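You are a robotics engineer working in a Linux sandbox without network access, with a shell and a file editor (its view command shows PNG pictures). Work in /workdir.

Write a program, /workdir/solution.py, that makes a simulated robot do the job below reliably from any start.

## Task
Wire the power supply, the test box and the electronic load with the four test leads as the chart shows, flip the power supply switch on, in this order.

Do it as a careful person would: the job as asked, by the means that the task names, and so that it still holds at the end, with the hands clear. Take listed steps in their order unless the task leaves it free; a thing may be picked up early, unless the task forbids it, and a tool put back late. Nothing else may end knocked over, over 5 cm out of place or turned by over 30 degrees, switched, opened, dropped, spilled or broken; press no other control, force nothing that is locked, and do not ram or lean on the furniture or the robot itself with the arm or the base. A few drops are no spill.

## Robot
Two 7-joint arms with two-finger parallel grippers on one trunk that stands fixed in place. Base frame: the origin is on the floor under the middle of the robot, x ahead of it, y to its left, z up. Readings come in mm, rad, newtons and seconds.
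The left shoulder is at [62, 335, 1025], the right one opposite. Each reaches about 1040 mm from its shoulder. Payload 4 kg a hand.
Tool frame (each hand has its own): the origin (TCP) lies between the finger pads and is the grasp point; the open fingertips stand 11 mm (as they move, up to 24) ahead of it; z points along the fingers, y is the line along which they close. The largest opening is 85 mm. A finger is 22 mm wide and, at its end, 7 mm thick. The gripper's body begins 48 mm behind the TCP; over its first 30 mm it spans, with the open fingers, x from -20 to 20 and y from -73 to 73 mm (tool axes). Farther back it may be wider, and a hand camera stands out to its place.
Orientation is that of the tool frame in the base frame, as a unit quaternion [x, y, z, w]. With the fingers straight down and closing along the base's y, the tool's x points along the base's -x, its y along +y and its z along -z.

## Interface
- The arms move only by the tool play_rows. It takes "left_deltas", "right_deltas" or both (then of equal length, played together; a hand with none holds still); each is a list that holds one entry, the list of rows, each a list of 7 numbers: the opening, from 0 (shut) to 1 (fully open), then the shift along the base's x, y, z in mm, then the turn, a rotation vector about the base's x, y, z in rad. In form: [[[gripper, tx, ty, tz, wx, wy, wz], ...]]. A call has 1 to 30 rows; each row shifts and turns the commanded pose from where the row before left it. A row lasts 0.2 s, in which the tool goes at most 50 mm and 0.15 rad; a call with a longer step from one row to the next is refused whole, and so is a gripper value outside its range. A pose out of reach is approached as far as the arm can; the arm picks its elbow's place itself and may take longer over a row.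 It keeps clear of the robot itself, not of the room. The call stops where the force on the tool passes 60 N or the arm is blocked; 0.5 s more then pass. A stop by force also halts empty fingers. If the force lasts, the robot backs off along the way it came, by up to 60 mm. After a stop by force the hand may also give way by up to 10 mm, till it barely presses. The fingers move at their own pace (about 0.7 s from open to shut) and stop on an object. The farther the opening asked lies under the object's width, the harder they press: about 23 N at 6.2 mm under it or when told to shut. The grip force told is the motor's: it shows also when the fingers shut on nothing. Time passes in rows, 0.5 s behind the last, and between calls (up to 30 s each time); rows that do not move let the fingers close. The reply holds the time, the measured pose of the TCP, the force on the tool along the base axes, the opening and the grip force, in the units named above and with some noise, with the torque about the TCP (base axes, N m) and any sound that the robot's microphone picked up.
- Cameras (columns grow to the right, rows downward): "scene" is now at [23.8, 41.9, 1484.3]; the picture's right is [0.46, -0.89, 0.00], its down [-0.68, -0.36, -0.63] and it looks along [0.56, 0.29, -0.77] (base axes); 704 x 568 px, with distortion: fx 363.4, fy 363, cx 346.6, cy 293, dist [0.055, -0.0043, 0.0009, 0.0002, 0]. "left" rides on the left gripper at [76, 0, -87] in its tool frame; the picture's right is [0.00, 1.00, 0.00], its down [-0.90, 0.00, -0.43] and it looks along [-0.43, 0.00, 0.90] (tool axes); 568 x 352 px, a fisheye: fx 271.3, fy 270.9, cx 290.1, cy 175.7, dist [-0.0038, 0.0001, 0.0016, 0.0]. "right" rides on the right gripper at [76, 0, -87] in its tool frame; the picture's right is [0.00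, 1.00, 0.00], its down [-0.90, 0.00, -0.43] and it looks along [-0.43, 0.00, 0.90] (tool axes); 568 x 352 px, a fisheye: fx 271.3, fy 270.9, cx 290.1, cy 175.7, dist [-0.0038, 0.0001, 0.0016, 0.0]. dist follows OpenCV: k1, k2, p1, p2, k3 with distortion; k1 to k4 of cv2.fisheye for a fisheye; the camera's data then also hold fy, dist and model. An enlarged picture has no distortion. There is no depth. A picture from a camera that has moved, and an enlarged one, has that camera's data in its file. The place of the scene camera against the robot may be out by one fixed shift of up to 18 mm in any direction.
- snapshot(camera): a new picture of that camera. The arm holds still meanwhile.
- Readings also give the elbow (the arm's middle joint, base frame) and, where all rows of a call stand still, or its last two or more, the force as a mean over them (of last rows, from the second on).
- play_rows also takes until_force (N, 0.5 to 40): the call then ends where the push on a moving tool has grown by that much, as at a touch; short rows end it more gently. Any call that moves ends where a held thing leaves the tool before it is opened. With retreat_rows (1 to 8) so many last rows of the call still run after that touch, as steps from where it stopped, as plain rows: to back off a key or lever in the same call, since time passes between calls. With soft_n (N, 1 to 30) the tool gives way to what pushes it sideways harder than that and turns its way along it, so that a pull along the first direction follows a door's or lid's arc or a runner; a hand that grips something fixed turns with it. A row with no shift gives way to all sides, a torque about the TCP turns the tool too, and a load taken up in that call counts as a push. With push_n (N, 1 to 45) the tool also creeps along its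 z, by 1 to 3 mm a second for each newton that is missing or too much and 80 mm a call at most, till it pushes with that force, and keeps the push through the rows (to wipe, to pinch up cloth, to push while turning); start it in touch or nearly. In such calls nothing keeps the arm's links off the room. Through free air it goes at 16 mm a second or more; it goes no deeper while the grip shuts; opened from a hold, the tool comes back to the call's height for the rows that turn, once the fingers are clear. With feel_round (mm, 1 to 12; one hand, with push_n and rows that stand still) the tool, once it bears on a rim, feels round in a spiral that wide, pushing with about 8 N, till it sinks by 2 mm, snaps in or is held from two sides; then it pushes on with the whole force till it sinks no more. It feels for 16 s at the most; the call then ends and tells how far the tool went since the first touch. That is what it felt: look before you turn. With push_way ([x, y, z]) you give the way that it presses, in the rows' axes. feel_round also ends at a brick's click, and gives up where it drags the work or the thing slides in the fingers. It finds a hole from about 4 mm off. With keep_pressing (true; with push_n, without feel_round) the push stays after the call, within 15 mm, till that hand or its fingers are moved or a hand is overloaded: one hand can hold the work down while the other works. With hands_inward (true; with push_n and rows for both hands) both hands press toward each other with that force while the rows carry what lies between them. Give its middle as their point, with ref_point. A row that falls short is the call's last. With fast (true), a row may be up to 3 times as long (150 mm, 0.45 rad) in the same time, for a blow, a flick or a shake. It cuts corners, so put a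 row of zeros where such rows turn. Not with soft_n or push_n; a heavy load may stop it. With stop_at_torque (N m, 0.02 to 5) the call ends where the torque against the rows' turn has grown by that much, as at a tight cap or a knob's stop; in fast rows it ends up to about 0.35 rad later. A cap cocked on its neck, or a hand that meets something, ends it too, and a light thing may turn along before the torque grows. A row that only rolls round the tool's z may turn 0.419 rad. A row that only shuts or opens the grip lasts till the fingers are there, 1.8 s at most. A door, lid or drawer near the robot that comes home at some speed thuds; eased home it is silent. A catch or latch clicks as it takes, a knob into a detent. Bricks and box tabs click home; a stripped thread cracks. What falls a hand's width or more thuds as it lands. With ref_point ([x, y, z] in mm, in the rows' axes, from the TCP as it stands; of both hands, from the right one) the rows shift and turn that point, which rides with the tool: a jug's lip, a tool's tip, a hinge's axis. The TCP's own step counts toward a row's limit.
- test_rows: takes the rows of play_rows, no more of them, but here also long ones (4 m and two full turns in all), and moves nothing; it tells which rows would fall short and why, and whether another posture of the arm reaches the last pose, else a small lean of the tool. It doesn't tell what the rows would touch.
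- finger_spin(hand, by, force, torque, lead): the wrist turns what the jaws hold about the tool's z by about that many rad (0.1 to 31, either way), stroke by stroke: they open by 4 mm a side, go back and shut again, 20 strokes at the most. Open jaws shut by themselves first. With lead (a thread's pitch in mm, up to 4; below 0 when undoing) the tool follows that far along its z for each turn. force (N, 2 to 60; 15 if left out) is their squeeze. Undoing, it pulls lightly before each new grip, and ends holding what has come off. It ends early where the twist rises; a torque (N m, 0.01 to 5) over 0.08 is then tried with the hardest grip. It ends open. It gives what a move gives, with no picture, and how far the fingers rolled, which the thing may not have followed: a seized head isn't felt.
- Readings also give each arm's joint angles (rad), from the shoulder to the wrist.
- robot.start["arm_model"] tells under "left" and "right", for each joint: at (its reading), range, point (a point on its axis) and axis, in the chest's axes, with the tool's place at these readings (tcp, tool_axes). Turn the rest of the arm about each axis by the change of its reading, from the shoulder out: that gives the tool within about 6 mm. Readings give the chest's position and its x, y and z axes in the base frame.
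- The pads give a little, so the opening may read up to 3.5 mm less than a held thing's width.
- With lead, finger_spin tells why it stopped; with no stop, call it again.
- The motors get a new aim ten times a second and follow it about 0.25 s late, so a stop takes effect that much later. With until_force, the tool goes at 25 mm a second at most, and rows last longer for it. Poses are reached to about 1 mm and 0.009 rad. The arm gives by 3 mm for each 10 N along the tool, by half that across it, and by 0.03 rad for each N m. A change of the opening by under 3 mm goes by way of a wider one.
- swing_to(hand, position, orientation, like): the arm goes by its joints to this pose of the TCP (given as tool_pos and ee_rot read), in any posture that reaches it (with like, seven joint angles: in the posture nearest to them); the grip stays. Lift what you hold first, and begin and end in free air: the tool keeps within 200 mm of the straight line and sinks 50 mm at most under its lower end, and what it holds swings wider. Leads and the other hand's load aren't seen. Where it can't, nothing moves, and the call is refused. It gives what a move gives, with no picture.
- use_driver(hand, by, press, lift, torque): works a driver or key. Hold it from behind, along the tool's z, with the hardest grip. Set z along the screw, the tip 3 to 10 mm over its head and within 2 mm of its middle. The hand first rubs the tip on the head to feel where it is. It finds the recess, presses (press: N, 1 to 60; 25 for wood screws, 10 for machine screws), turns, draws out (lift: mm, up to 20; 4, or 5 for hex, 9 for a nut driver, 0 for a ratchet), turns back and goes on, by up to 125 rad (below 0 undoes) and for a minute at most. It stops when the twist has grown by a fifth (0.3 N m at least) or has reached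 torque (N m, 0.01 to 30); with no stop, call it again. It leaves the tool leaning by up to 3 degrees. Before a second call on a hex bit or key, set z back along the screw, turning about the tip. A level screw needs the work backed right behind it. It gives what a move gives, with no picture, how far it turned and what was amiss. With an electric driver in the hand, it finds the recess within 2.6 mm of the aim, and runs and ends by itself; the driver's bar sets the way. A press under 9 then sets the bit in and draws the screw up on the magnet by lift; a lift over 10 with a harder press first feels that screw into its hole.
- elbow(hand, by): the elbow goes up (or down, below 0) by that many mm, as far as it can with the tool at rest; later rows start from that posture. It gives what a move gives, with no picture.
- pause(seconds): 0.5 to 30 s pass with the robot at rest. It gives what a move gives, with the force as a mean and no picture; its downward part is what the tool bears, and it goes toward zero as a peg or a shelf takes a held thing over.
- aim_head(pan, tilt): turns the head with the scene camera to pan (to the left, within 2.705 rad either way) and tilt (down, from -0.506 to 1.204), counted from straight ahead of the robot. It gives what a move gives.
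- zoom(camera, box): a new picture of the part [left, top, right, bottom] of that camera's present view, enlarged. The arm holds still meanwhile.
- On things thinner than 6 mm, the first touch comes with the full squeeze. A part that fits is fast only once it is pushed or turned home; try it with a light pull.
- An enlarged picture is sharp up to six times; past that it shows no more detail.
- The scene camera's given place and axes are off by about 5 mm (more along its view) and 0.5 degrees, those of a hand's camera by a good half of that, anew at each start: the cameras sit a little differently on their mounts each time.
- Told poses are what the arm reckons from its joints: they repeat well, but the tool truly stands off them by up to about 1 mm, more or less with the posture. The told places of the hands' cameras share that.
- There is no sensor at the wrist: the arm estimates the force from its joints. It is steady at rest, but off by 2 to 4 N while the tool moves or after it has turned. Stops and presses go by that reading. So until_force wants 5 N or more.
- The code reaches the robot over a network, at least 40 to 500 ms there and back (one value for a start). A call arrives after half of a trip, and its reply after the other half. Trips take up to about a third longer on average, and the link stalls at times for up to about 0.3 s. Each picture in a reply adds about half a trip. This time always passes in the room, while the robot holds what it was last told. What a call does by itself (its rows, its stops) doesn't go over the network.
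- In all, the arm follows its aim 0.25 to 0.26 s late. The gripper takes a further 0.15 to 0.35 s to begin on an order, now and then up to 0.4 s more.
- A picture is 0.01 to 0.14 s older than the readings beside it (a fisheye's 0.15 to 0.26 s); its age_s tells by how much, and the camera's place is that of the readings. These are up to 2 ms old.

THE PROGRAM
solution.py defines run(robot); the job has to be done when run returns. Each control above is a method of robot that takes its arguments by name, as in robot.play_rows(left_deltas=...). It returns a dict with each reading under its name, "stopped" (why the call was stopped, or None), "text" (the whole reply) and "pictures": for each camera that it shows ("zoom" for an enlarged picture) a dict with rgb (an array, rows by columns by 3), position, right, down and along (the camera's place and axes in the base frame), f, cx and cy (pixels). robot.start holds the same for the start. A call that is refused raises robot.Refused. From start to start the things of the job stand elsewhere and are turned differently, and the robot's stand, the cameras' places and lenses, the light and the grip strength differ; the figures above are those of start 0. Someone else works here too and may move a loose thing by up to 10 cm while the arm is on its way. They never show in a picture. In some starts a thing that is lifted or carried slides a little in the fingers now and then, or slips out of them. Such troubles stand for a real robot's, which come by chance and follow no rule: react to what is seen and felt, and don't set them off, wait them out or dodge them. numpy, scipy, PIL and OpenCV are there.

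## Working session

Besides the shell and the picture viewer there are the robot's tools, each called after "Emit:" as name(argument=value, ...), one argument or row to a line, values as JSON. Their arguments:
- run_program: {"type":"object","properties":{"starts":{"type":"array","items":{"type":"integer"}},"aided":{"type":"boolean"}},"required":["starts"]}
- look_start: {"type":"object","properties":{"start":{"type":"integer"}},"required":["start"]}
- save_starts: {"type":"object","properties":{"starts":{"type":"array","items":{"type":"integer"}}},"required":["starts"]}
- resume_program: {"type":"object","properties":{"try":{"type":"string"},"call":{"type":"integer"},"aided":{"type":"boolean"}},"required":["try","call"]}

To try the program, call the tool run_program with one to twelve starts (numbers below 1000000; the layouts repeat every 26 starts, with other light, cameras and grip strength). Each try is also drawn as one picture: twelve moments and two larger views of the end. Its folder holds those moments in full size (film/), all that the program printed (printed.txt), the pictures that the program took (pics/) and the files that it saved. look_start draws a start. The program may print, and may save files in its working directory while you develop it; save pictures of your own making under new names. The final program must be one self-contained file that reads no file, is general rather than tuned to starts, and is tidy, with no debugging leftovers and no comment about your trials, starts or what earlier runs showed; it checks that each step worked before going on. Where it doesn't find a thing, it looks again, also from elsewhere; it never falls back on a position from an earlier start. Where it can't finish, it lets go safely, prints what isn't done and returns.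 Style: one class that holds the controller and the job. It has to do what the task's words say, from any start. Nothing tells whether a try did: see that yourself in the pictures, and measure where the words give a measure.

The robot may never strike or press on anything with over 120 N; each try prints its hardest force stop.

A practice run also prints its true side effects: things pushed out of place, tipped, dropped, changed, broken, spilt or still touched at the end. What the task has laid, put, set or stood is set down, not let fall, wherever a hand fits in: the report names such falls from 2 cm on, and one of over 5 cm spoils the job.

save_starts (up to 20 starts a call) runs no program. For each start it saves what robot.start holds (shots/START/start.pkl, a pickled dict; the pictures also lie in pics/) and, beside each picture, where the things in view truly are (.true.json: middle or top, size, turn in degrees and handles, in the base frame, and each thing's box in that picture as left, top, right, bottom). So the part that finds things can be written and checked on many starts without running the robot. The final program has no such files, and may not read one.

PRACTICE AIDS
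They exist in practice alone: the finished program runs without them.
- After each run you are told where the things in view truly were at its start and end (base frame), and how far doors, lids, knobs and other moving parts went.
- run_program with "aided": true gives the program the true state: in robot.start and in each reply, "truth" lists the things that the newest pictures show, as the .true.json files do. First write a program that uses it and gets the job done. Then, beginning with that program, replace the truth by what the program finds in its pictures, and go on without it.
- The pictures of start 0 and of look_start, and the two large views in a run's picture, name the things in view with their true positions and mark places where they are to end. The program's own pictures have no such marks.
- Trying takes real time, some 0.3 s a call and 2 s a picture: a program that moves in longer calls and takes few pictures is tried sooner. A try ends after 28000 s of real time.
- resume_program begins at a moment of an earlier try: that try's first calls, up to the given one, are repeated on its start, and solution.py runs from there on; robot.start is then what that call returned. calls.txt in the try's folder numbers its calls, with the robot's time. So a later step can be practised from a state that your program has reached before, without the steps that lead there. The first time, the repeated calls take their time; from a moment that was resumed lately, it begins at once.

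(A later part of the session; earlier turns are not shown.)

```bash
cd /workdir && cat src/p1_plug.py
```

```text
def map_table(view, centre, yaw, half, panels, seated):
    """A view of the table as a map of 1 mm a pixel: rows run ahead, columns to the left; with the leads' masks."""
    ahead, left = np.mgrid[-half:half + 1, -half:half + 1]
    points = centre + np.dstack([ahead, left, 0 * ahead]) @ level_axes(yaw).T
    pixels = project(view, points)
    image = pick(cv2.GaussianBlur(view.rgb, (0, 0), 0.35 * scale_at(view, centre)), pixels)
    usable = np.isfinite(image[..., 0]) & (pixels[..., 1] < view.centre[1] + FINGER_EDGE * view.focal[1])
    for name, panel in panels.items():
        first, last, _ = HOUSINGS[name]
        deep, left, _ = np.moveaxis((points - panel.origin) @ level_axes(panel.yaw), -1, 0)
        usable &= (deep < -3) | (-left < first - 25) | (-left > last + 25)
        usable &= (name != "supply" or -left > first - WORK_MARGIN) & (name != "load" or -left < last + WORK_MARGIN)
        usable &= deep > -WORK_DEPTH
    boots = {}
    for socket in seated:
        ends = project(view, [socket_point(panels, socket, out) for out in (0, BARREL, BARREL + BOOT)])
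        front, back, boots[socket] = on_plane(view, ends, centre, UP)
        for spot in np.linspace(front, back, 6):
            usable &= np.linalg.norm(points - spot, axis=-1) > 11
    return SimpleNamespace(corner=points[0, 0], yaw=yaw, eye=view.place, usable=usable, boots=boots,
                           heading=panels["box"].yaw, masks=colour_masks(image, usable))


def to_map(ground, points):
    """Columns and rows of points on a map."""
    return ((points - ground.corner) @ level_axes(ground.yaw))[..., 1::-1]


def from_map(ground, places):
    """Points at rows and columns of a map."""
    return ground.corner + places @ level_axes(ground.yaw)[:, :2].T


def colour_masks(image, usable):
    """How much each place of a map looks like each lead, from 0 to 1, judged against the mat."""
    mat = np.median(image[usable], 0) if usable.any() else np.zeros(3)
    red, green, blue = np.moveaxis(np.log((np.nan_to_num(image) + 6) / (mat + 6)), -1, 0)
    shade = np.where(usable, green, 0.0).astype(np.float32)
    shade -= cv2.morphologyEx(cv2.GaussianBlur(shade, (0, 0), 1.5), cv2.MORPH_CLOSE, disc(25))

    def ramp(value, low, high):
        return np.clip((value - low) / (high - low), 0, 1)

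    masks = {"red": ramp(red - green, 0.65, 1.0), "blue": ramp(blue - green, 0.25, 0.5),
             "yellow": ramp(green - blue, 0.3, 0.7)}
    coloured = cv2.dilate(np.maximum.reduce(list(masks.values())), disc(5))
    masks["black"] = np.minimum(ramp(red - green - 0.2 * shade, 0.12, 0.24), ramp(-shade, 0.05, 0.2)) * (1 - coloured)
    return {colour: (mask * usable).astype(np.float32) for colour, mask in masks.items()}


def patch(back, front, inner, outer):
    """Points (along, across) that fill a strip on both sides of a plug's axis."""
    along, across = np.meshgrid(np.linspace(back, front, 10), np.linspace(inner, outer, 4))
    return np.c_[np.tile(along.ravel(), 2), np.r_[across.ravel(), -across.ravel()]]


def find_plugs(masks, colour):
    """Plugs of a colour on a ground map of 1 mm a pixel, as (score, row, column, turn), the best first."""
    own = masks[colour]
    hidden = np.maximum.reduce([m for c, m in masks.items() if c != colour])
    soft = cv2.GaussianBlur(np.dstack([own, hidden]), (0, 0), 0.8)
    parts = [(patch(-BARREL + 1, -1, 0.7, 5.3), 0.8), (patch(-BARREL - BOOT - 8, -BARREL - 2, 0.2, 1.4), 0.2),
             (patch(-BARREL - 3, 2, 7.7, 10), -0.4), (patch(2.5, 9, 0.5, 5), -0.3),
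             (patch(-BARREL - BOOT, -BARREL - 3, 5, 7), -0.2)]
    shape = np.vstack([p for p, _ in parts]) + [BARREL / 2, 0]
    weights = np.concatenate([np.full(len(p), w / len(p)) for p, w in parts])

    def rate(poses):
        cos, sin = np.cos(poses[:, 2:]), np.sin(poses[:, 2:])
        rows = poses[:, :1] + shape[:, 0] * cos - shape[:, 1] * sin
        columns = poses[:, 1:2] + shape[:, 0] * sin + shape[:, 1] * cos
        seen = np.nan_to_num(pick(soft, np.stack([columns, rows], -1)))
        return seen[..., 0] @ weights + 0.6 * seen[..., 1] @ np.maximum(weights, 0)

    thick = cv2.GaussianBlur(own, (0, 0), 5)
    found = []
    for _ in range(14):
        row, column = np.unravel_index(thick.argmax(), thick.shape)
        if thick[row, column] < 0.42:
            break
        cv2.circle(thick, (int(column), int(row)), 14, 0, -1)
        poses = np.array(list(itertools.product(row + np.arange(-9, 10, 3), column + np.arange(-9, 10, 3),
                                                np.arange(-np.pi, np.pi, np.pi / 18))))
        best = poses[rate(poses).argmax()]
        for size in (1.5, 0.7, 0.3):
            poses = best + np.array(list(itertools.product(range(-2, 3), repeat=3))) * size * [1, 1, 0.04]
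            scores = rate(poses)
            best = poses[scores.argmax()]
        found.append((scores.max(), *best))
    plugs = []
    for score, row, column, turn in sorted(found, reverse=True):
        if score > 0.62 and all(np.hypot(row - r, column - c) > 12.5 for _, r, c, _ in plugs):
            plugs.append((score, row, column, turn))
    return [(s, r + BARREL / 2 * np.cos(t), c + BARREL / 2 * np.sin(t), t) for s, r, c, t in plugs]


def draw_line(ground, image, points, value, width):
    cv2.polylines(image, [np.round(to_map(ground, points)).astype(np.int32)], False, value, width)


def trace_cable(ground, ridge, start, yaw, count):
    """So many points 4 mm apart along the smoothest ridge on a map, from a start and a heading on."""
    ridge = cv2.GaussianBlur(ridge, (0, 0), 1.5)
    bends = np.radians([-18, -9, -3, 0, 3, 9, 18])
    paths, turns, scores = np.array([[to_map(ground, start)[::-1]]]), np.array([yaw - ground.yaw]), np.zeros(1)
    for _ in range(count):
        paths, turns = np.repeat(paths, len(bends), 0), (turns[:, None] + bends).ravel()
        ends = paths[:, -1] + 4 * np.c_[np.cos(turns), np.sin(turns)]
        scores = (scores[:, None] - 4 * bends ** 2).ravel() + np.nan_to_num(pick(ridge, ends[:, ::-1]))
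        order = np.argsort(-scores)
        keep = order[np.sort(np.unique(np.round(np.c_[ends, 10 * turns])[order], axis=0, return_index=True)[1])][:200]
        paths, turns, scores = np.hstack([paths, ends[:, None]])[keep], turns[keep], scores[keep]
    return from_map(ground, paths[0])


def lying_plugs(ground, colour, sockets):
    """A lead's loose plugs on a map, each with its cable, the leads that crowd it and a map of the room round it."""
    ridge = np.maximum(ground.masks[colour], 0.5 * np.maximum.reduce(list(ground.masks.values())))
    for socket in ground.boots.keys() & sockets:
        hanging = trace_cable(ground, ridge, ground.boots[socket], ground.heading + np.pi, 26)
        draw_line(ground, ridge, hanging, 0.2, 6)
    solid = {c: cv2.morphologyEx((mask > 0.5).astype(np.uint8), cv2.MORPH_OPEN, disc(3))
             for c, mask in ground.masks.items()}
    zone = np.array([[along, across, 0] for along in np.arange(-BARREL - 4, PIN + 2) for across in range(-20, 21)
                     if along < 0 or abs(across) < 9])
    plugs = []
    for score, row, column, turn in find_plugs(ground.masks, colour):
        front, axes = from_map(ground, np.array([row, column])), level_axes(ground.yaw + turn)
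        way = axes[:, 0]
        outline = to_map(ground, front + patch(-BARREL - 5, 5, 0, 8) @ axes[:, :2].T)
        if np.nan_to_num(pick(ground.usable.astype(np.float32), outline)).mean() < 0.9:
            continue
        cable = trace_cable(ground, ridge, front - (BARREL + 4) * way, ground.yaw + turn + np.pi, 40)
        others = {**solid, colour: solid[colour].copy()}
        draw_line(ground, others[colour], cable, 0, 9)
        draw_line(ground, others[colour], np.array([front, cable[0]]), 0, 17)
        clutter = {c: np.nansum(pick(mask.astype(np.float32), to_map(ground, front + zone @ axes.T))) / CABLE
                   for c, mask in others.items()}
        line = to_map(ground, np.linspace(cable[:-1], cable[1:], 4))
        hidden = pick(ground.masks[colour], line) < 0.2
        under = {c for c, mask in ground.masks.items() if np.any(hidden & (pick(mask, line) > 0.8))}
        free = np.pad(ground.usable & (sum(others.values()) == 0), 1).astype(np.uint8)
        sight = front - ground.eye
        front += way * 0.6 * PLUG_RADIUS * (sight @ way) / sight[2]  # a slanting view stretches the barrel
        plugs.append(SimpleNamespace(colour=colour, score=score, front=front, yaw=ground.yaw + turn, way=way,
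                                     cable=cable, clutter=clutter, under=under, ground=ground, seated=False,
                                     room=cv2.distanceTransform(free, cv2.DIST_L2, 5)[1:-1, 1:-1]))
    return plugs


def room_at(plug, points):
    """How far points are from all that lies round a plug and its cable."""
    return np.nan_to_num(pick(plug.room, to_map(plug.ground, points)))


def plug_edges(view, front, way):
    """Pixels and normals of the edges that a camera behind and above a plug sees."""
    toward = view.place - front
    toward = unit(toward - way * (toward @ way))
    side = np.cross(way, toward)

    def arc(at, radius, start, end, count):
        a = np.radians(np.linspace(start, end, count))[:, None]
        return front + way * at + radius * (np.cos(a) * toward + np.sin(a) * side)

    tip = front + way * (PIN - 1.5)
    beyond = unit(np.cross(side, view.place - tip))
    beyond *= np.sign(beyond @ way)
    a, k = np.radians(np.linspace(-45, 45, 12))[:, None], np.linspace(0.2, 0.9, 8)[:, None]
    pin_shows = (tip - front - PLUG_RADIUS * toward) @ beyond > -1.2
    curves = [tip + 1.55 * (np.cos(a) * beyond + np.sin(a) * side) if pin_shows else arc(0, PLUG_RADIUS, -18, 18, 12),
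              arc(1 - BARREL, PLUG_RADIUS, -65, 65, 12), arc(-BARREL, PLUG_RADIUS - 0.95, -65, 65, 12),
              arc(-BARREL, 3.95, -65, 65, 12), arc(-BARREL - BOOT, 2.76, -65, 65, 10)]
    for sign in (1, -1):
        curves += [arc(0, PLUG_RADIUS, 22 * sign, 62 * sign, 10), arc(1 - BARREL, PLUG_RADIUS, 92 * sign, 128 * sign, 8),
                   front - way * (BARREL + BOOT * k) + sign * side * (3.95 - 1.19 * k)]
    pixels = [project(view, c) for c in curves]
    tangents = unit(np.vstack([np.gradient(p, axis=0) for p in pixels]))
    return np.vstack(pixels), np.c_[-tangents[:, 1], tangents[:, 0]]


def edge_meter(view):
    """A function that tells from 0 to 1 how much of an edge the view has at pixels, across their normals."""
    image = np.log(cv2.GaussianBlur(view.rgb, (0, 0), 1.2) + 25)

    def strength(pixels, normals):
        step = np.linalg.norm(pick(image, pixels + 1.5 * normals) - pick(image, pixels - 1.5 * normals), axis=-1)
        return np.nan_to_num(step / (step + 0.12))

    return strength


def fit_plug(view, front, axes):
    """Where a plug truly is that should be at front and point along the first of axes: (front, way, quality)."""
    strength, size = edge_meter(view), np.array(view.rgb.shape[1::-1])
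    grip = front - axes[:, 0] * 14

    def pose(x):
        way = axes @ Rotation.from_euler("zy", [x[3], -x[4]]).apply([1.0, 0, 0])
        return grip + axes @ x[:3] + way * 14, way

    everywhere = np.dstack(np.meshgrid(*map(np.arange, size)))
    wide, high = (int(k * scale_at(view, grip)) for k in (2.5, 9))
    maps = [np.pad(strength(everywhere, np.array([np.cos(a), np.sin(a)])), ((high,), (wide,)))
            for a in np.arange(8) * np.pi / 8]

    def slide(x):
        pixels, normals = plug_edges(view, *pose(x))
        pixels = np.clip(np.round(pixels), 0, size - 1).astype(int)
        ways = np.round(np.arctan2(normals[:, 1], normals[:, 0]) / np.pi * 8).astype(int) % 8
        scores = np.mean([maps[k][v:v + 2 * high + 1, u:u + 2 * wide + 1] for (u, v), k in zip(pixels, ways)], 0)
        down, across = np.unravel_index(scores.argmax(), scores.shape)
        at = grip + axes @ x[:3]
        moved = on_plane(view, project(view, at) + [across - wide, down - high], at, view.axes[:, 2])
        return scores.max(), np.r_[(moved - grip) @ axes, x[3:]]

    def settle(x):
        for reach in (4, 3, 2):
            pixels, normals = plug_edges(view, *pose(x))
            offsets = np.arange(-reach, reach + 0.1, 0.25)
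            found = strength(pixels + offsets[:, None, None] * normals, normals)
            best = (found * np.exp(-0.15 * (offsets[:, None] / reach) ** 2)).argmax(0)
            targets, weights = pixels + offsets[best][:, None] * normals, found.max(0)
            x = least_squares(lambda x: np.r_[((plug_edges(view, *pose(x))[0] - targets) * normals).sum(1) * weights,
                                              x / [10, 10, 10, 0.05, 1]],
                              x, loss="soft_l1", f_scale=0.4, x_scale=[1, 1, 1, 0.03, 0.03], max_nfev=8).x
        return strength(*plug_edges(view, *pose(x))).mean(), x

    sight = unit(grip - view.place) @ axes
    starts = [slide(np.r_[sight * depth, 0, pitch])
              for depth in np.arange(-9, 10, 3) for pitch in np.radians(np.arange(-22, 25, 2))]
    quality, x = max((settle(x) for _, x in sorted(starts, key=lambda s: -s[0])[:4]), key=lambda s: s[0])
    return (*pose(x), quality)


def plug_in_socket(view, socket, yaw):
    """How far a plug stands out of a socket, and how sure it is that one is there."""
    strength, axes = edge_meter(view), level_axes(yaw)
    sight = unit(socket - view.place)
    shifts = np.arange(-2, 2.1, 0.1)[:, None, None] * scale_at(view, socket) * np.array([1, 0])
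    best = (0.0, 0.0)
    for gap, depth, sag in itertools.product(np.arange(-2, PIN - 2, 0.2), (-3, 0, 3), (0, 0.04, 0.08)):
        way = axes @ unit(np.array([1, 0, sag]))
        pixels, normals = plug_edges(view, socket + depth * sight - gap * way, way)
        best = max(best, (strength(pixels[12:] + shifts, normals[12:]).mean(1).max(), gap))
    return best[::-1]
```

```bash
cd /workdir && sed -n 1,340p src/p2_job.py
```

```text
WELL_HELD = SimpleNamespace(front=HOLD @ tool_axes(0, TILT), way=tool_axes(0, TILT)[0])  # in the tool's axes


def hand_points(opening):
    """Points that fill the gripper, in the tool's axes."""
    depths, thick = [-100, -78, -50, -30, -14, 23], [40, 20, 20, 18, 11, 11]
    wide = [40, 68, 68, opening / 2 + 35, opening / 2 + 14, opening / 2 + 7]
    return np.array([[i * np.interp(z, depths, thick), j * np.interp(z, depths, wide), z]
                     for z in np.linspace(-100, 23, 25) for i in (-1, 0, 1) for j in np.linspace(-1, 1, 9)])


def clear_of(panels, seated, points, margin):
    """Whether all points stay out of the instruments' housings, and out of and from under the seated plugs."""
    blocks = [(name, first, last, 0, height - SOCKET_HEIGHT) for name, (first, last, height) in HOUSINGS.items()]
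    blocks += [(SOCKETS[s][0], SOCKETS[s][1] - PLUG_RADIUS, SOCKETS[s][1] + PLUG_RADIUS, BARREL + BOOT, PLUG_RADIUS)
               for s in seated]
    for name, first, last, out, top in blocks:
        deep, left, up = ((points - panels[name].origin) @ level_axes(panels[name].yaw)).T
        if np.any((first - margin < -left) & (-left < last + margin) & (deep > -out - margin) & (up < top + margin)):
            return False
    return True


def lead_course(ends, before=None):
    """A lead from its left plug to its right one: an elastic U that rubs on the mat as it leaves its course before."""
    count = 28
    link = (CABLE_LENGTH - 8 * sum(end.seated for end in ends)) / count
    lengths = np.r_[BARREL + BOOT, [link] * count, BARREL + BOOT]
    relaxed = np.pi * np.clip((np.arange(count + 2) - (count + 1) / 2) * link / 150 + 0.5, 0, 1)
    yaws = ends[0].yaw + np.array([0, wrap(ends[1].yaw - ends[0].yaw)])
    firm = [100 if end.seated else 3 for end in ends]

    def laid(turns):
        links = lengths[:, None] * np.c_[np.cos(turns + relaxed), np.sin(turns + relaxed)]
        return SimpleNamespace(turns=turns, points=ends[0].front[:2] - np.cumsum(np.r_[[[0, 0]], links], 0))

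    def strain(turns):
        points = laid(turns).points
        rubbing = 0.005 * (points - before.points)[5:-5].ravel() if before else []
        return np.r_[14 * np.diff(turns), points[-1] - ends[1].front[:2], (turns[[0, -1]] - yaws) * firm, rubbing]

    return laid(least_squares(strain, before.turns if before else np.linspace(*yaws, count + 2), ftol=1e-5).x)


def plan_moves(plugs, wiring, seated, panels):
    """Pairs (plug, socket) that leave each lead untwisted, in the order in which the fewest plugs get covered."""
    ahead, loose = level_axes(panels["box"].yaw)[:, 0], {}
    for colour in {plug.colour for plug in plugs}:
        own = [plug for plug in plugs if plug.colour == colour]
        way = unit(sum(plug.way for plug in own) + 0.5 * ahead)
        own.sort(key=lambda plug: plug.front @ np.cross(way, UP))
        loose.update(zip([socket for socket in wiring[colour] if socket not in seated], own))
    whole = [colour for colour, ends in wiring.items() if {*ends} & {*loose} and {*ends} <= seated | {*loose}]

    def plugged(socket, out):
        return SimpleNamespace(front=socket_point(panels, socket, out), yaw=panels[SOCKETS[socket][0]].yaw, seated=True)

    @functools.cache
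    def course(colour, done):
        ends = {s: plugged(s, 0) if s in seated or s in done else loose[s] for s in wiring[colour]}
        if not done:
            return lead_course([*ends.values()])
        on_its_way = lead_course([*{**ends, done[-1]: plugged(done[-1], CARRY_OUT)}.values()], course(colour, done[:-1]))
        return lead_course([*ends.values()], on_its_way)

    def risk(socket, done):
        plug, moved = loose[socket], {loose[s].colour for s in done}
        courses = {colour: course(colour, tuple(s for s in done if s in wiring[colour])).points
                   for colour in whole if moved & {colour, plug.colour}}
        front, way, crowd = plug.front[:2], plug.way[:2], 0.0
        if plug.colour in courses:
            own = courses[plug.colour][::1 if socket == wiring[plug.colour][0] else -1]
            way, courses[plug.colour] = unit(own[0] - own[1]), own[8:]
        body = front - np.linspace(-8, BARREL, 5)[:, None] * way
        for points in courses.values():
            gap = np.linalg.norm(np.linspace(points[:-1], points[1:], 4).reshape(-1, 1, 2) - body, axis=2).min()
            crowd += 1 / (1 + np.exp(min((gap - 20) / 5, 20)))
        crowd += sum(min(1.0, length / 5) for colour, length in plug.clutter.items() if colour not in moved)
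        above = set().union(*(p.under for p in plugs if p.colour == plug.colour))
        dragged = any(loose[s].colour in above for s in loose if s not in done)
        askew = np.arccos(np.clip(way @ ahead[:2], -1, 1))
        backward = 1 / (1 + np.exp((1.5 - askew) / 0.15))
        tethered = plug.colour in moved or not seated.isdisjoint(wiring[plug.colour])
        return (crowd + plug.awkward) * (1 + 0.3 * tethered) + 2 * (dragged + backward) + 0.1 * askew

    def cost(order):
        return sum(risk(socket, order[:number]) * (1 - 0.1 * number) for number, socket in enumerate(order))

    return [(loose[socket], socket) for socket in min(itertools.permutations(loose), key=cost)]


class WiringJob:
    """Controls the robot and does the job, with one hand at a time."""

    def __init__(self, robot):
        self.robot = robot
        self.now = robot.start
        self.hand = "left"
        self.openings = {hand: self.now[hand + "_grip_width"] for hand in SIDE}
        self.cameras = {name: make_view(picture) for name, picture in robot.start["pictures"].items()}
        for hand in SIDE:
            position, axes = self.pose(hand)
            camera = self.cameras[hand]
            camera.place, camera.axes = (camera.place - position) @ axes, axes.T @ camera.axes
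        self.mounts = {name: np.zeros(6) for name in self.cameras}
        self.surveys = {}
        self.panels, self.wiring = {}, {}
        self.heading = self.now["head pan, tilt"][0]
        self.seated = set()
        self.last_seen = {}
        self.snapped = self.in_doubt = False
        self.put_back = None

    # Readings and motion

    def pose(self, hand=None):
        hand = hand or self.hand
        return np.array(self.now[hand + "_tool_pos"]), Rotation.from_quat(self.now[hand + "_ee_rot"]).as_matrix()

    def force(self):
        return np.array(self.now[self.hand + "_force"])

    def width(self):
        return self.now[self.hand + "_grip_width"]

    def play(self, rows, **options):
        self.now = self.robot.play_rows(**{self.hand + "_deltas": [rows]}, **options)
        sounds = "".join(line for line in self.now["text"].splitlines() if line.startswith("heard"))
        self.snapped |= "snap" in sounds
        self.in_doubt |= "pop" in sounds

    def step(self, shift, turn=np.zeros(3), pace=40.0, **options):
        """Shifts and turns the hand's aim evenly; tells whether the move ran to its end."""
        count = int(np.ceil(max(np.linalg.norm(shift) / pace, np.linalg.norm(turn) / 0.12, 1e-3)))
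        grip = min(self.openings[self.hand] / FULL_OPENING, 1.0)
        rows = [[grip, *(np.r_[shift, turn] / count).tolist()]] * count + [[grip] + [0.0] * 6]
        for first in range(0, len(rows), 30):
            self.play(rows[first:first + 30], **options)
            if self.now["stopped"]:
                return False
        return True

    def reach(self, position, axes=None, **options):
        here, turned = self.pose()
        turn = np.zeros(3) if axes is None else Rotation.from_matrix(axes @ turned.T).as_rotvec()
        return self.step(position - here, turn, **options)

    def move(self, position, axes=None, roughly=False, **options):
        """Takes the hand to a pose through free air or, if roughly will do, as near to it as the arm gets."""
        for _ in range(2):
            if not self.reach(position, axes, **options):
                raise Failed(f"the {self.hand} arm was stopped: {self.now['stopped']}")
            here, turned = self.pose()
            askew = 0 if axes is None else Rotation.from_matrix(axes @ turned.T).magnitude()
            if roughly or np.linalg.norm(here - position) < 3 and askew < 0.03:
                return
        raise Failed(f"the {self.hand} hand cannot get to {np.round(position)}")

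    def grip(self, opening):
        """Opens or shuts the fingers and waits for them."""
        self.openings[self.hand] = opening
        self.play([[opening / FULL_OPENING] + [0.0] * 6] * 5)

    def rise(self, height):
        """Lifts the hand straight up to at least that height over the sockets."""
        lack = self.panels["box"].origin[2] + height - self.pose()[0][2]
        if lack > 2:
            self.step(lack * UP, pace=30)

    def shoulder(self, hand):
        return np.array(self.now["chest position"]) + self.robot.start["arm_model"][hand]["point"][1]

    def park(self):
        """Takes the hand up and aside, out of the other hand's way and the head's view."""
        if self.panels:
            self.rise(130)
        place = self.shoulder(self.hand) + level_axes(self.heading + SIDE[self.hand] * 0.26) @ [340, 0, 10]
        self.reach(place, tool_axes(self.heading, TILT) if self.hand in self.surveys else None, pace=45)

    def free_wrist(self):
        """Keeps the wrist bent the way in which the hand can turn a quarter turn to either side."""
        if self.now[self.hand + "_joint angles"][5] > 0:
            self.park()
            orientation = Rotation.from_matrix(tool_axes(self.heading, TILT)).as_quat()
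            self.now = self.robot.swing_to(hand=self.hand, position=self.pose()[0].tolist(),
                                           orientation=orientation.tolist(), like=FREE_WRIST)

    # Pictures

    def zoom(self, camera, pixel, half):
        """An enlarged view of so many pixels around a pixel."""
        size = np.array(self.cameras[camera].rgb.shape[1::-1])
        half = np.minimum(half, size.min() / 2)
        pixel = np.clip(pixel, half, size - half)
        reply = self.robot.zoom(camera=camera, box=[int(v) for v in np.r_[pixel - half, pixel + half]])
        return make_view(reply["pictures"]["zoom"])

    def look(self, point, half, raw=False):
        """The hand camera's enlarged view of so many mm around a point."""
        position, axes = self.pose()
        camera = self.cameras[self.hand]
        camera = SimpleNamespace(**{**vars(camera), "place": position + axes @ camera.place, "axes": axes @ camera.axes})
        camera = remounted(camera, self.mounts[self.hand])
        view = self.zoom(self.hand, project(camera, point), half * scale_at(camera, point))
        return view if raw else remounted(view, self.mounts[self.hand])

    def face(self, point, distance, yaw, tilt, slope=-0.16):
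        """Takes the hand's camera to that distance from a point, with the point clear of the fingers."""
        axes, camera = tool_axes(yaw, tilt), self.cameras[self.hand]
        self.free_wrist()
        self.rise(70)
        sight = camera.axes @ unit(np.array([0, slope, 1]))
        self.move(point - axes @ (camera.place + distance * sight), axes, roughly=True)

    # Finding the instruments and reading the chart

    def find_bench(self):
        """Finds the instruments and reads the chart with the head's camera."""
        pan, tilt = self.now["head pan, tilt"]
        for turn, nod in ((0, 0), (0, -0.25), (0.4, 0), (-0.4, 0), (0.9, -0.1), (-0.9, -0.1)):
            if turn or nod:
                self.now = self.robot.aim_head(pan=pan + turn, tilt=tilt + nod)
            scene = make_view(self.robot.snapshot(camera="scene")["pictures"]["scene"])
            if not self.panels:
                self.find_instruments(scene)
            if self.panels and not self.wiring:
                self.find_wiring(scene)
            if self.wiring:
                self.heading = self.panels["box"].yaw
                return
        raise Failed("the chart cannot be read" if self.panels else "the instruments are not to be seen")

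    def find_instruments(self, scene):
        half = 0.42 * scene.focal[0]
        for offset in ((0, 0), (-1, 0), (1, 0), (0, -1), (0, 1)):
            view = self.zoom("scene", scene.centre + half * np.array(offset), half)
            panels = find_panels(view, 2 * SOCKET_RADIUS * view.focal[0] / 950)
            if panels:
                middle = panel_point(panels["box"], 85)
                view = self.zoom("scene", project(scene, middle), 260 * scale_at(scene, middle))
                panels = {**panels, **find_panels(view, 2 * SOCKET_RADIUS * scale_at(view, middle))}
            if len(panels) == len(HOUSINGS):
                self.panels = panels
                return

    def find_wiring(self, scene):
        middle = panel_point(self.panels["box"], 85, out=-200, up=210)
        for half in (240, 320):
            view = self.zoom("scene", project(scene, middle), half * scale_at(scene, middle))
            for diameter in (17, 13, 22):
                self.wiring = read_chart(view, diameter * scale_at(view, middle)) or {}
                if self.wiring:
                    return

    def find_box(self):
        """Corrects the head's rough measure of the instruments with the hand's camera."""
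        middle = panel_point(self.panels["box"], 85)
        for distance, tilt in ((290, TILT), (250, 1.5 * TILT), (330, 1.5 * TILT)):
            self.face(middle, distance, self.heading, tilt)
            view = self.look(middle, 150)
            found = find_panels(view, 2 * SOCKET_RADIUS * scale_at(view, middle))
            if found:
                offset = found["box"].origin - self.panels["box"].origin
                self.panels = {name: SimpleNamespace(origin=panel.origin + offset, yaw=panel.yaw)
                               for name, panel in self.panels.items()}
                return
        raise Failed("the hand's camera does not find the test box")

    def feel_height(self, instrument):
        """The height of the sockets, from a light touch on an instrument's lid."""
        panel, lid = self.panels[instrument], HOUSINGS[instrument][2] - SOCKET_HEIGHT
        self.openings[self.hand] = NARROW_OPENING
        self.rise(lid + FINGER_DROP + 30)
        self.move(panel_point(panel, 20, out=-25, up=lid + FINGER_DROP + 30), tool_axes(panel.yaw, TILT))
        self.step(-16 * UP, pace=10)
        if self.step(-28 * UP, pace=2, until_force=6):
            raise Failed(f"the lid of the {instrument} is not where it was seen")
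        height = self.pose()[0][2] - FINGER_DROP - lid
        self.step(30 * UP)
        return height

    def survey(self, instrument):
        """Calibrates the hand's camera on the sockets of an instrument and the test box, and measures these."""
        if not self.surveys:
            self.find_box()
        near = [socket_point(self.panels, s) for s, socket in enumerate(SOCKETS) if socket[0] == instrument]
        middle = (np.mean(near, 0) + panel_point(self.panels["box"], 85)) / 2
        sightings = []
        for number, (yaw, tilt) in enumerate(np.radians([(0, 8), (35, 22), (0, 33), (-35, 22), (-15, 15), (15, 28)])):
            self.face(middle, 245, self.heading + yaw, tilt)
            view = self.look(middle, 135, raw=True)
            pixels = sight_sockets(remounted(view, self.mounts[self.hand]), self.panels)
            sightings += [(view, socket, pixel) for socket, pixel in pixels.items()]
            counts = [sum(SOCKETS[s][0] == name for _, s, _ in sightings) for name in (instrument, "box")]
            if number >= 3 and min(counts) >= 4:
                break
        if min(counts) >= 2:
            self.panels = calibrate(sightings, self.panels, middle[2], 30)[0]
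            panels, mount, misfit = calibrate(sightings, self.panels, self.feel_height(instrument), 0.1)
            if misfit < 0.8:
                self.panels = self.surveys[self.hand] = panels
                self.mounts[self.hand] = mount
                return
        raise Failed(f"the sockets of the {instrument} and the test box cannot be measured")

    def take_over(self, instrument):
        """Makes the hand that is nearest to an instrument the working one."""
        hand = min(SIDE, key=lambda h: np.linalg.norm(self.shoulder(h) - self.panels[instrument].origin))
        if hand != self.hand:
            self.park()
            self.hand = hand
        self.panels = self.surveys.get(hand, self.panels)

    # Finding and picking up plugs

    def on_table(self, point):
        """The point's place at the height of a lying plug's axis."""
        return np.r_[point[:2], self.panels["box"].origin[2] - SOCKET_HEIGHT + PLUG_RADIUS]

    def fits(self, place, yaw, tilt, margin=0.0):
        """Whether the hand can be turned to a heading, and finds room at a place."""
        points = place + hand_points(NARROW_OPENING) @ tool_axes(yaw, tilt).T
        return abs(wrap(yaw - self.heading)) < 1.75 and clear_of(self.panels, self.seated, points, margin)

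    def see_plugs(self, centre, yaw, half, colours):
        """The loose plugs of these colours that the hand's camera sees on the table around centre."""
        ground = map_table(self.look(centre, 1.05 * half), centre, yaw, half, self.panels, self.seated)
        plugs = [plug for colour in colours for plug in lying_plugs(ground, colour, self.wiring[colour])]
        for plug in plugs:
            plug.awkward = not self.fits(plug.front - level_axes(plug.yaw) @ HOLD, plug.yaw, TILT)
            plug.free = not plug.awkward and sum(plug.clutter.values()) < 5
        return plugs

    def find_loose_plugs(self, sockets):
        """Looks down on the table, from several places if need be, for the plugs that these sockets lack."""
        wanted = list(sockets.values())
        home = np.mean([socket_point(self.panels, s, out=130) for s in sockets], 0)
        known = [p.front - 14 * p.way for colour in set(wanted) for p in self.last_seen.get(colour, [])]
```

```bash
cd /workdir && sed -n 341,680p src/p2_job.py
```

```text
        places = [np.mean(known, 0)] if known else []
        places += [home + level_axes(self.heading) @ [ahead, left, 0] for ahead, left in
                   ((0, 0), (0, -170), (0, 170), (-130, 0), (-130, -170), (-130, 170))]
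        plugs = []
        for place in places:
            centre = self.on_table(place)
            self.face(centre, 360, self.heading, 0.0, slope=-0.26)
            for plug in self.see_plugs(centre, self.heading, 165, set(wanted)):
                if all(np.linalg.norm(plug.front - 14 * plug.way - p.front + 14 * p.way) > 10 for p in plugs):
                    plugs.append(plug)
            best = {colour: sorted((p for p in plugs if p.colour == colour), key=lambda p: -p.score)[:wanted.count(colour)]
                    for colour in wanted}
            self.last_seen.update(best)
            if sum(map(len, best.values())) == len(wanted):
                break
        return [plug for colour in set(wanted) for plug in self.last_seen.get(colour, [])]

    def pick_up(self, plug):
        """Grips a lying plug by its barrel, after a close look at it, and lifts it; tells whether that worked."""
        self.openings[self.hand] = NARROW_OPENING
        above = plug.front - level_axes(plug.yaw) @ HOLD + 85 * UP
        try:
            self.move(above + 30 * UP, tool_axes(plug.yaw, TILT))
            self.move(above)
            seen = self.see_plugs(plug.front - 14 * plug.way, plug.yaw, 50, [plug.colour])
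            seen = [p for p in seen if np.linalg.norm(p.front - plug.front) < 10 and p.free]
            if not seen:
                raise Failed(f"the {plug.colour} plug does not lie free where it was seen")
            place, axes = seen[0].front - level_axes(seen[0].yaw) @ HOLD, tool_axes(seen[0].yaw, TILT)
            self.move(place + 60 * UP, axes)
            if self.reach(place + 18 * UP, pace=5, until_force=8):
                self.reach(place, pace=4, until_force=8)
            if self.pose()[0][2] > place[2] + 3:
                raise Failed(f"something lies in the way of the {plug.colour} plug")
            self.put_back = place, axes
            self.grip(0.0)
            if abs(self.width() - 2 * PLUG_RADIUS) > 1.2:
                raise Failed(f"the fingers did not get the {plug.colour} plug alone")
            self.move(place + (SOCKET_HEIGHT + 5) * UP, pace=15)
            return True
        except Failed as failure:
            print(f"Looking again: {failure}.")
            self.let_go()
            return False

    def cable_grip(self, plug, behind):
        """The place on a plug's cable, about so far behind it, and the heading at which the fingers find room."""
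        middle, grips = self.heading + 0.15 * np.sign(wrap(plug.yaw - self.heading)), []
        for number in range(5, len(plug.cable) - 3):
            spot, along = plug.cable[number], plug.cable[number - 3] - plug.cable[number + 3]
            yaw = middle + wrap(2 * (np.arctan2(along[1], along[0]) - middle)) / 2
            room = room_at(plug, spot + patch(-12, 12, 3, CABLE_OPENING / 2 + 7) @ level_axes(yaw)[:, :2].T).min()
            if self.fits(spot + (FINGER_CORNER[2] - PLUG_RADIUS) * UP, yaw, 0.0, 3):
                grips.append((min(room, 4) - 0.025 * abs(4 * number - behind), spot, yaw))
        if not grips:
            raise Failed(f"the cable of the {plug.colour} plug cannot be reached")
        return max(grips, key=lambda grip: grip[0])[1:]

    def free_place(self, plug, spot, yaw, least):
        """The shift, of at least so many mm, and the turn of a grip on a plug's cable that lay the plug free."""
        shifts = np.array([[x, y, 0.0] for x, y in itertools.product(range(-120, 121, 8), repeat=2)])
        shifts = shifts[np.linalg.norm(shifts, axis=1) > least]
        passing = room_at(plug, spot + np.linspace(0, 1, 20)[:, None] * shifts[:, None]).min(1)
        effort = np.linalg.norm(shifts, axis=1) / 60 + np.maximum(12 - passing, 0) / 4
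        for socket in self.seated & set(self.wiring[plug.colour]):
            span = np.linalg.norm(spot + shifts - socket_point(self.panels, socket), axis=1)
            effort += np.maximum(span + np.linalg.norm(plug.front - spot) - 0.9 * CABLE_LENGTH, 0) / 10
        body = np.linspace(plug.front + PIN * plug.way, plug.front - (BARREL + BOOT) * plug.way, 8) - spot
        options = []
        for turn in np.linspace(-1.7, 1.7, 18) - wrap(yaw - self.heading):
            room = room_at(plug, spot + shifts[:, None] + body @ level_axes(turn).T).min(1)
            costs = effort + np.maximum(34 - room, 0) / 5 + 0.4 * abs(turn) + (wrap(plug.yaw - self.heading) + turn) ** 2
            options += [(cost, shift, turn) for cost, shift in zip(costs, shifts)]
        options.sort(key=lambda option: option[0])
        for _, shift, turn in options[:1000]:
            front = spot + shift + level_axes(turn) @ (plug.front - spot)
            if self.fits(front - level_axes(plug.yaw + turn) @ HOLD, plug.yaw + turn, TILT, 12):
                return shift, turn
        return options[0][1:]

    def draw_out(self, plug, behind, least):
        """Takes a plug that cannot be picked up where it lies to a free place, by its cable."""
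        spot, yaw = self.cable_grip(plug, behind)
        shift, turn = self.free_place(plug, spot, yaw, least)
        place = spot + (FINGER_CORNER[2] - PLUG_RADIUS + 0.3) * UP
        self.openings[self.hand] = CABLE_OPENING
        self.move(place + 110 * UP, tool_axes(yaw, 0.0))
        self.move(place + 60 * UP)
        if self.reach(place + 12 * UP, pace=5, until_force=8):
            self.reach(place, pace=3, until_force=6)
            self.grip(0.0)
            self.step(7 * UP)
            self.step(shift, turn * UP, pace=3, until_force=6)
            self.step(-6 * UP, pace=3, until_force=6)
        self.release(CABLE_OPENING)

    def release(self, opening=NARROW_OPENING - 1):
        """Opens the fingers a little and draws them off what they held."""
        self.put_back = None
        self.grip(opening)
        self.step(-50 * self.pose()[1][:, 2], pace=15)

    def let_go(self):
        """Sets down whatever the fingers hold where it was taken from, and takes the hand off."""
        if self.put_back and self.width() > 2:
            place, axes = self.put_back
            position = self.pose()[0]
            if position[2] > place[2] + 10:
                ahead = level_axes(self.heading)[:, 0]
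                self.step(ahead * min(0.0, (place - position) @ ahead), pace=5, until_force=15)
                self.reach(place + (SOCKET_HEIGHT + 5) * UP, axes, pace=25)
                self.reach(place + UP, pace=5, until_force=6)
        self.release()

    # Plugging in

    def approach(self, socket):
        """The heading into a socket and the hand's lean there."""
        return self.panels[SOCKETS[socket][0]].yaw, LEANS.get(socket, 0.0)

    def place_plug(self, held, front, socket, **options):
        """Brings a plug, held at that pose in the tool's axes, to a place, level and pointing into a socket."""
        yaw, lean = self.approach(socket)
        _, left, up = tool_axes(0, TILT, lean) @ held.way
        fix = Rotation.from_euler("zy", [-left, min(up, 0.12)]).as_matrix()
        axes = level_axes(yaw) @ fix @ tool_axes(0, TILT, lean)
        self.move(front - axes @ held.front, axes, **options)
        if abs(self.width() - 2 * PLUG_RADIUS) > 1.5:
            raise Failed("the plug slipped out of the fingers")

    def see_held_plug(self):
        """A view of the held plug, and its pose in the tool's axes as seen there."""
        position, axes = self.pose()
        front = position + axes @ WELL_HELD.front
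        view = self.look(front, 34)
        front, way, quality = fit_plug(view, front, axes @ tool_axes(0, TILT).T)
        return view, SimpleNamespace(front=(front - position) @ axes, way=way @ axes, quality=quality)

    def track(self, view, socket, share):
        """Shifts an instrument's place to where a view shows the rim of its socket; returns the socket's pixel."""
        panel, expected = self.panels[SOCKETS[socket][0]], socket_point(self.panels, socket)
        pixel = socket_pixel(view, expected, panel.yaw, share)
        if pixel is not None:
            panel.origin = panel.origin + on_plane(view, pixel, expected, UP) - expected
        return pixel

    def plug_in(self, socket):
        """Carries the held plug to a socket, finds the hole, pushes the plug home and lets go of it."""
        yaw = self.approach(socket)[0]
        ahead, left, _ = level_axes(yaw).T
        target, plane = socket_point(self.panels, socket), UP
        position, axes = self.pose()
        offset = position + axes @ WELL_HELD.front - target
        if abs(offset @ left) > 12:
            self.move(position - ahead * max(0.0, offset @ ahead + CARRY_OUT), pace=25)
            self.place_plug(WELL_HELD, target - CARRY_OUT * ahead + 12 * UP, socket, pace=25)
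        for sideways, upward in ((0, 0), (0, 0), (0, 1.5), (0, -1.5), (1.5, 0), (-1.5, 0)):
            self.place_plug(WELL_HELD, target - STANDOFF * ahead, socket, pace=15)
            view, held = self.see_held_plug()
            slip, pitch = (tool_axes(0, TILT) @ held.front - HOLD)[0], (tool_axes(0, TILT) @ held.way)[2]
            if held.quality < 0.6 or not -6 < slip < 12 or not -0.33 < pitch < 0.2:
                raise Failed("the plug sits badly in the fingers")
            pixel = socket_pixel(view, target, yaw, 0.25)
            if pixel is not None:
                target = on_plane(view, pixel, target, plane)
            self.place_plug(held, target - (PIN + 4) * ahead + sideways * left + upward * UP, socket, pace=10)
            self.snapped = False
            self.step(ahead * 19, pace=2, until_force=7)
            gap = self.gap(target, held.front, ahead)
            if gap > PIN - 5:
                target, plane = target - (gap - PIN) * ahead, ahead
            elif self.push_home(socket, target):
                return self.release()
            self.step(ahead * (self.gap(target, held.front, ahead) - PIN - 12), pace=8)
        raise Failed("the plug does not find its socket")

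    def gap(self, target, point, ahead):
        """How far a point that rides with the tool is in front of a target."""
        position, axes = self.pose()
        return (target - position - axes @ point) @ ahead

    def push_home(self, socket, target):
        """Pushes a plug till it snaps in and bottoms, too lightly to shift the instrument; tells whether it snapped."""
        ahead = level_axes(self.approach(socket)[0])[:, 0]
        rest, aim = self.force(), self.pose()[0] @ ahead
        for push in [4.0] + [2.0] * 10:
            before, load = self.pose()[0] @ ahead, self.force() - rest
            self.step(push * ahead + RELIEF * (load - (load @ ahead) * ahead))
            aim += push
            lag = aim - self.pose()[0] @ ahead
            pressure = ((rest - self.force()) @ ahead + lag / GIVE) / 2
            sliding = self.pose()[0] @ ahead - before > 0.7
            most = 8.0 if self.snapped else SAFE_PUSH[SOCKETS[socket][0]]
            if pressure > most + 2 * sliding or self.gap(target, FINGER_CORNER, ahead) < 0:
                break
        self.step(-GIVE * max(pressure, 0.0) * ahead)
        return self.snapped

    def see_socket(self, socket):
        """How far the plug in a socket stands out; None if there is no plug."""
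        yaw = self.approach(socket)[0]
        for turn in (0.0, 0.25, -0.25):
            self.face(socket_point(self.panels, socket, out=20), 190, yaw + turn, TILT, slope=-0.06)
            view = self.look(socket_point(self.panels, socket, out=20), 36)
            self.track(view, socket, 0.3)
            gap, quality = plug_in_socket(view, socket_point(self.panels, socket), yaw)
            if quality > 0.5:
                return gap
            if self.track(view, socket, 0.8) is not None:
                break
        return None

    def pull_out(self, socket, gap):
        """Grips the plug that stands so far out of a socket, and pulls it right out."""
        yaw, lean = self.approach(socket)
        ahead, axes = level_axes(yaw)[:, 0], tool_axes(yaw, TILT, lean)
        target = socket_point(self.panels, socket)
        place = target - (gap + 2) * ahead - axes @ WELL_HELD.front
        self.openings[self.hand] = NARROW_OPENING - 1
        self.move(place - 45 * axes[:, 2], axes)
        if not self.reach(place, pace=5, until_force=8):
            raise Failed("a plug cannot be reached in its socket")
        self.put_back = self.on_table(target - 90 * ahead) - level_axes(yaw) @ HOLD, tool_axes(yaw, TILT)
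        self.grip(0.0)
        self.step((gap - STANDOFF) * ahead, pace=3)

    def confirm(self, socket):
        """Notes whether a socket has its plug; one that stands out is pulled and plugged in again."""
        self.seated.discard(socket)
        for _ in range(3):
            gap = self.see_socket(socket)
            if gap is None:
                return
            if gap < 2.8:
                return self.seated.add(socket)
            self.pull_out(socket, gap)
            self.plug_in(socket)
        raise Failed("a plug does not stay in its socket")

    def plug_next(self, empty):
        """Fills one of the empty sockets, if need be after drawing its plug out from among the leads."""
        balked = None
        for behind, least in ((20, 20), (20, 40), (20, 60), (80, 40), (130, 60), (20, 80), (50, 20)):
            moves = plan_moves(self.find_loose_plugs(empty), self.wiring, self.seated, self.panels)
            if not moves:
                raise Failed(f"no loose {' or '.join(set(empty.values()))} plug is to be seen")
            plug, socket = moves[0]
            if not plug.free or balked and np.linalg.norm(balked.front - plug.front) < 10:
                self.draw_out(plug, behind, least)
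            elif self.pick_up(plug):
                self.plug_in(socket)
                self.last_seen[plug.colour] = [p for p in self.last_seen[plug.colour] if p is not plug]
                return self.confirm(socket)
            balked = plug if plug.free else None
            if self.in_doubt:
                return
        raise Failed(f"the {plug.colour} plug cannot be picked up")

    def wire(self, instrument):
        """Makes the leads join an instrument to the test box; tells whether they were found to do so already."""
        sockets = {socket: colour for colour, ends in self.wiring.items() for socket in ends
                   if any(SOCKETS[end][0] == instrument for end in ends)}
        self.take_over(instrument)
        if not self.seated & set(sockets):
            self.survey(instrument)
        failures = 0
        for attempt in range(20):
            try:
                if self.in_doubt or self.seated >= set(sockets):
                    for socket in sorted(sockets):
                        self.confirm(socket)
                    self.in_doubt = False
                if self.seated >= set(sockets):
                    return attempt == 0
                self.plug_next({socket: colour for socket, colour in sockets.items() if socket not in self.seated})
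            except Failed as failure:
                failures += 1
                if failures > 6:
                    raise
                print(f"Trying again: {failure}.")
                self.let_go()
                self.in_doubt = True
        raise Failed(f"the leads of the {instrument} do not stay in")

    # Switching on

    def display_lit(self):
        """Whether the supply's display shows digits that outshine the panel above them."""
        panel = self.panels["supply"]
        self.face(panel_point(panel, 0, up=30), 200, panel.yaw, 1.3 * TILT)
        view = self.look(panel_point(panel, 0, up=40), 45)
        digits, ground = (pick(view.rgb, project(view, [[panel_point(panel, along, up=up) for along in range(-28, 29)]
                                                        for up in ups]))[..., 1] for ups in (range(37, 47), (57, 58)))
        return np.percentile(digits, 90) > 0.8 * np.median(ground)

    def switch_on(self):
        """Presses the "I" half of the supply's rocker with the shut fingers till the display lights up."""
        self.take_over("supply")
        panel = self.panels["supply"]
        ahead, axes = level_axes(panel.yaw)[:, 0], tool_axes(panel.yaw, 1.3 * TILT)
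        self.openings[self.hand] = 0.0
        for travel, most in ((24, 8), (25.5, 11), (27, 14)):
            self.rise(130)
            start = panel_point(panel, ROCKER + 7, out=25) - axes @ FINGER_CORNER
            self.move(start - 90 * axes[:, 2], axes)
            self.move(start, pace=15)
            self.step(travel * ahead, pace=2, until_force=most)
            self.reach(start, pace=12)
            if self.display_lit():
                return
        raise Failed("the supply does not come on")

    def run(self):
        """Wires both sides, goes over them till one is found whole after the other, and switches on."""
        try:
            for self.hand in SIDE:
                self.park()
            self.find_bench()
            if not any(self.wire(instrument) for instrument in ("supply", "load") * 3):
                raise Failed("the leads do not stay in")
            self.switch_on()
        except (Failed, self.robot.Refused) as failure:
            empty = [f"{name} {label}" for socket, (name, _, _, label) in enumerate(SOCKETS)
                     if socket not in self.seated and any(socket in ends for ends in self.wiring.values())]
            print(f"Not done: {failure}. The supply is not switched on.",
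                  f"Sockets without their plug: {', '.join(empty) or 'none'}." if self.wiring else "Nothing is wired.")
            self.let_go()
        self.park()


def run(robot):
    WiringJob(robot).run()
```

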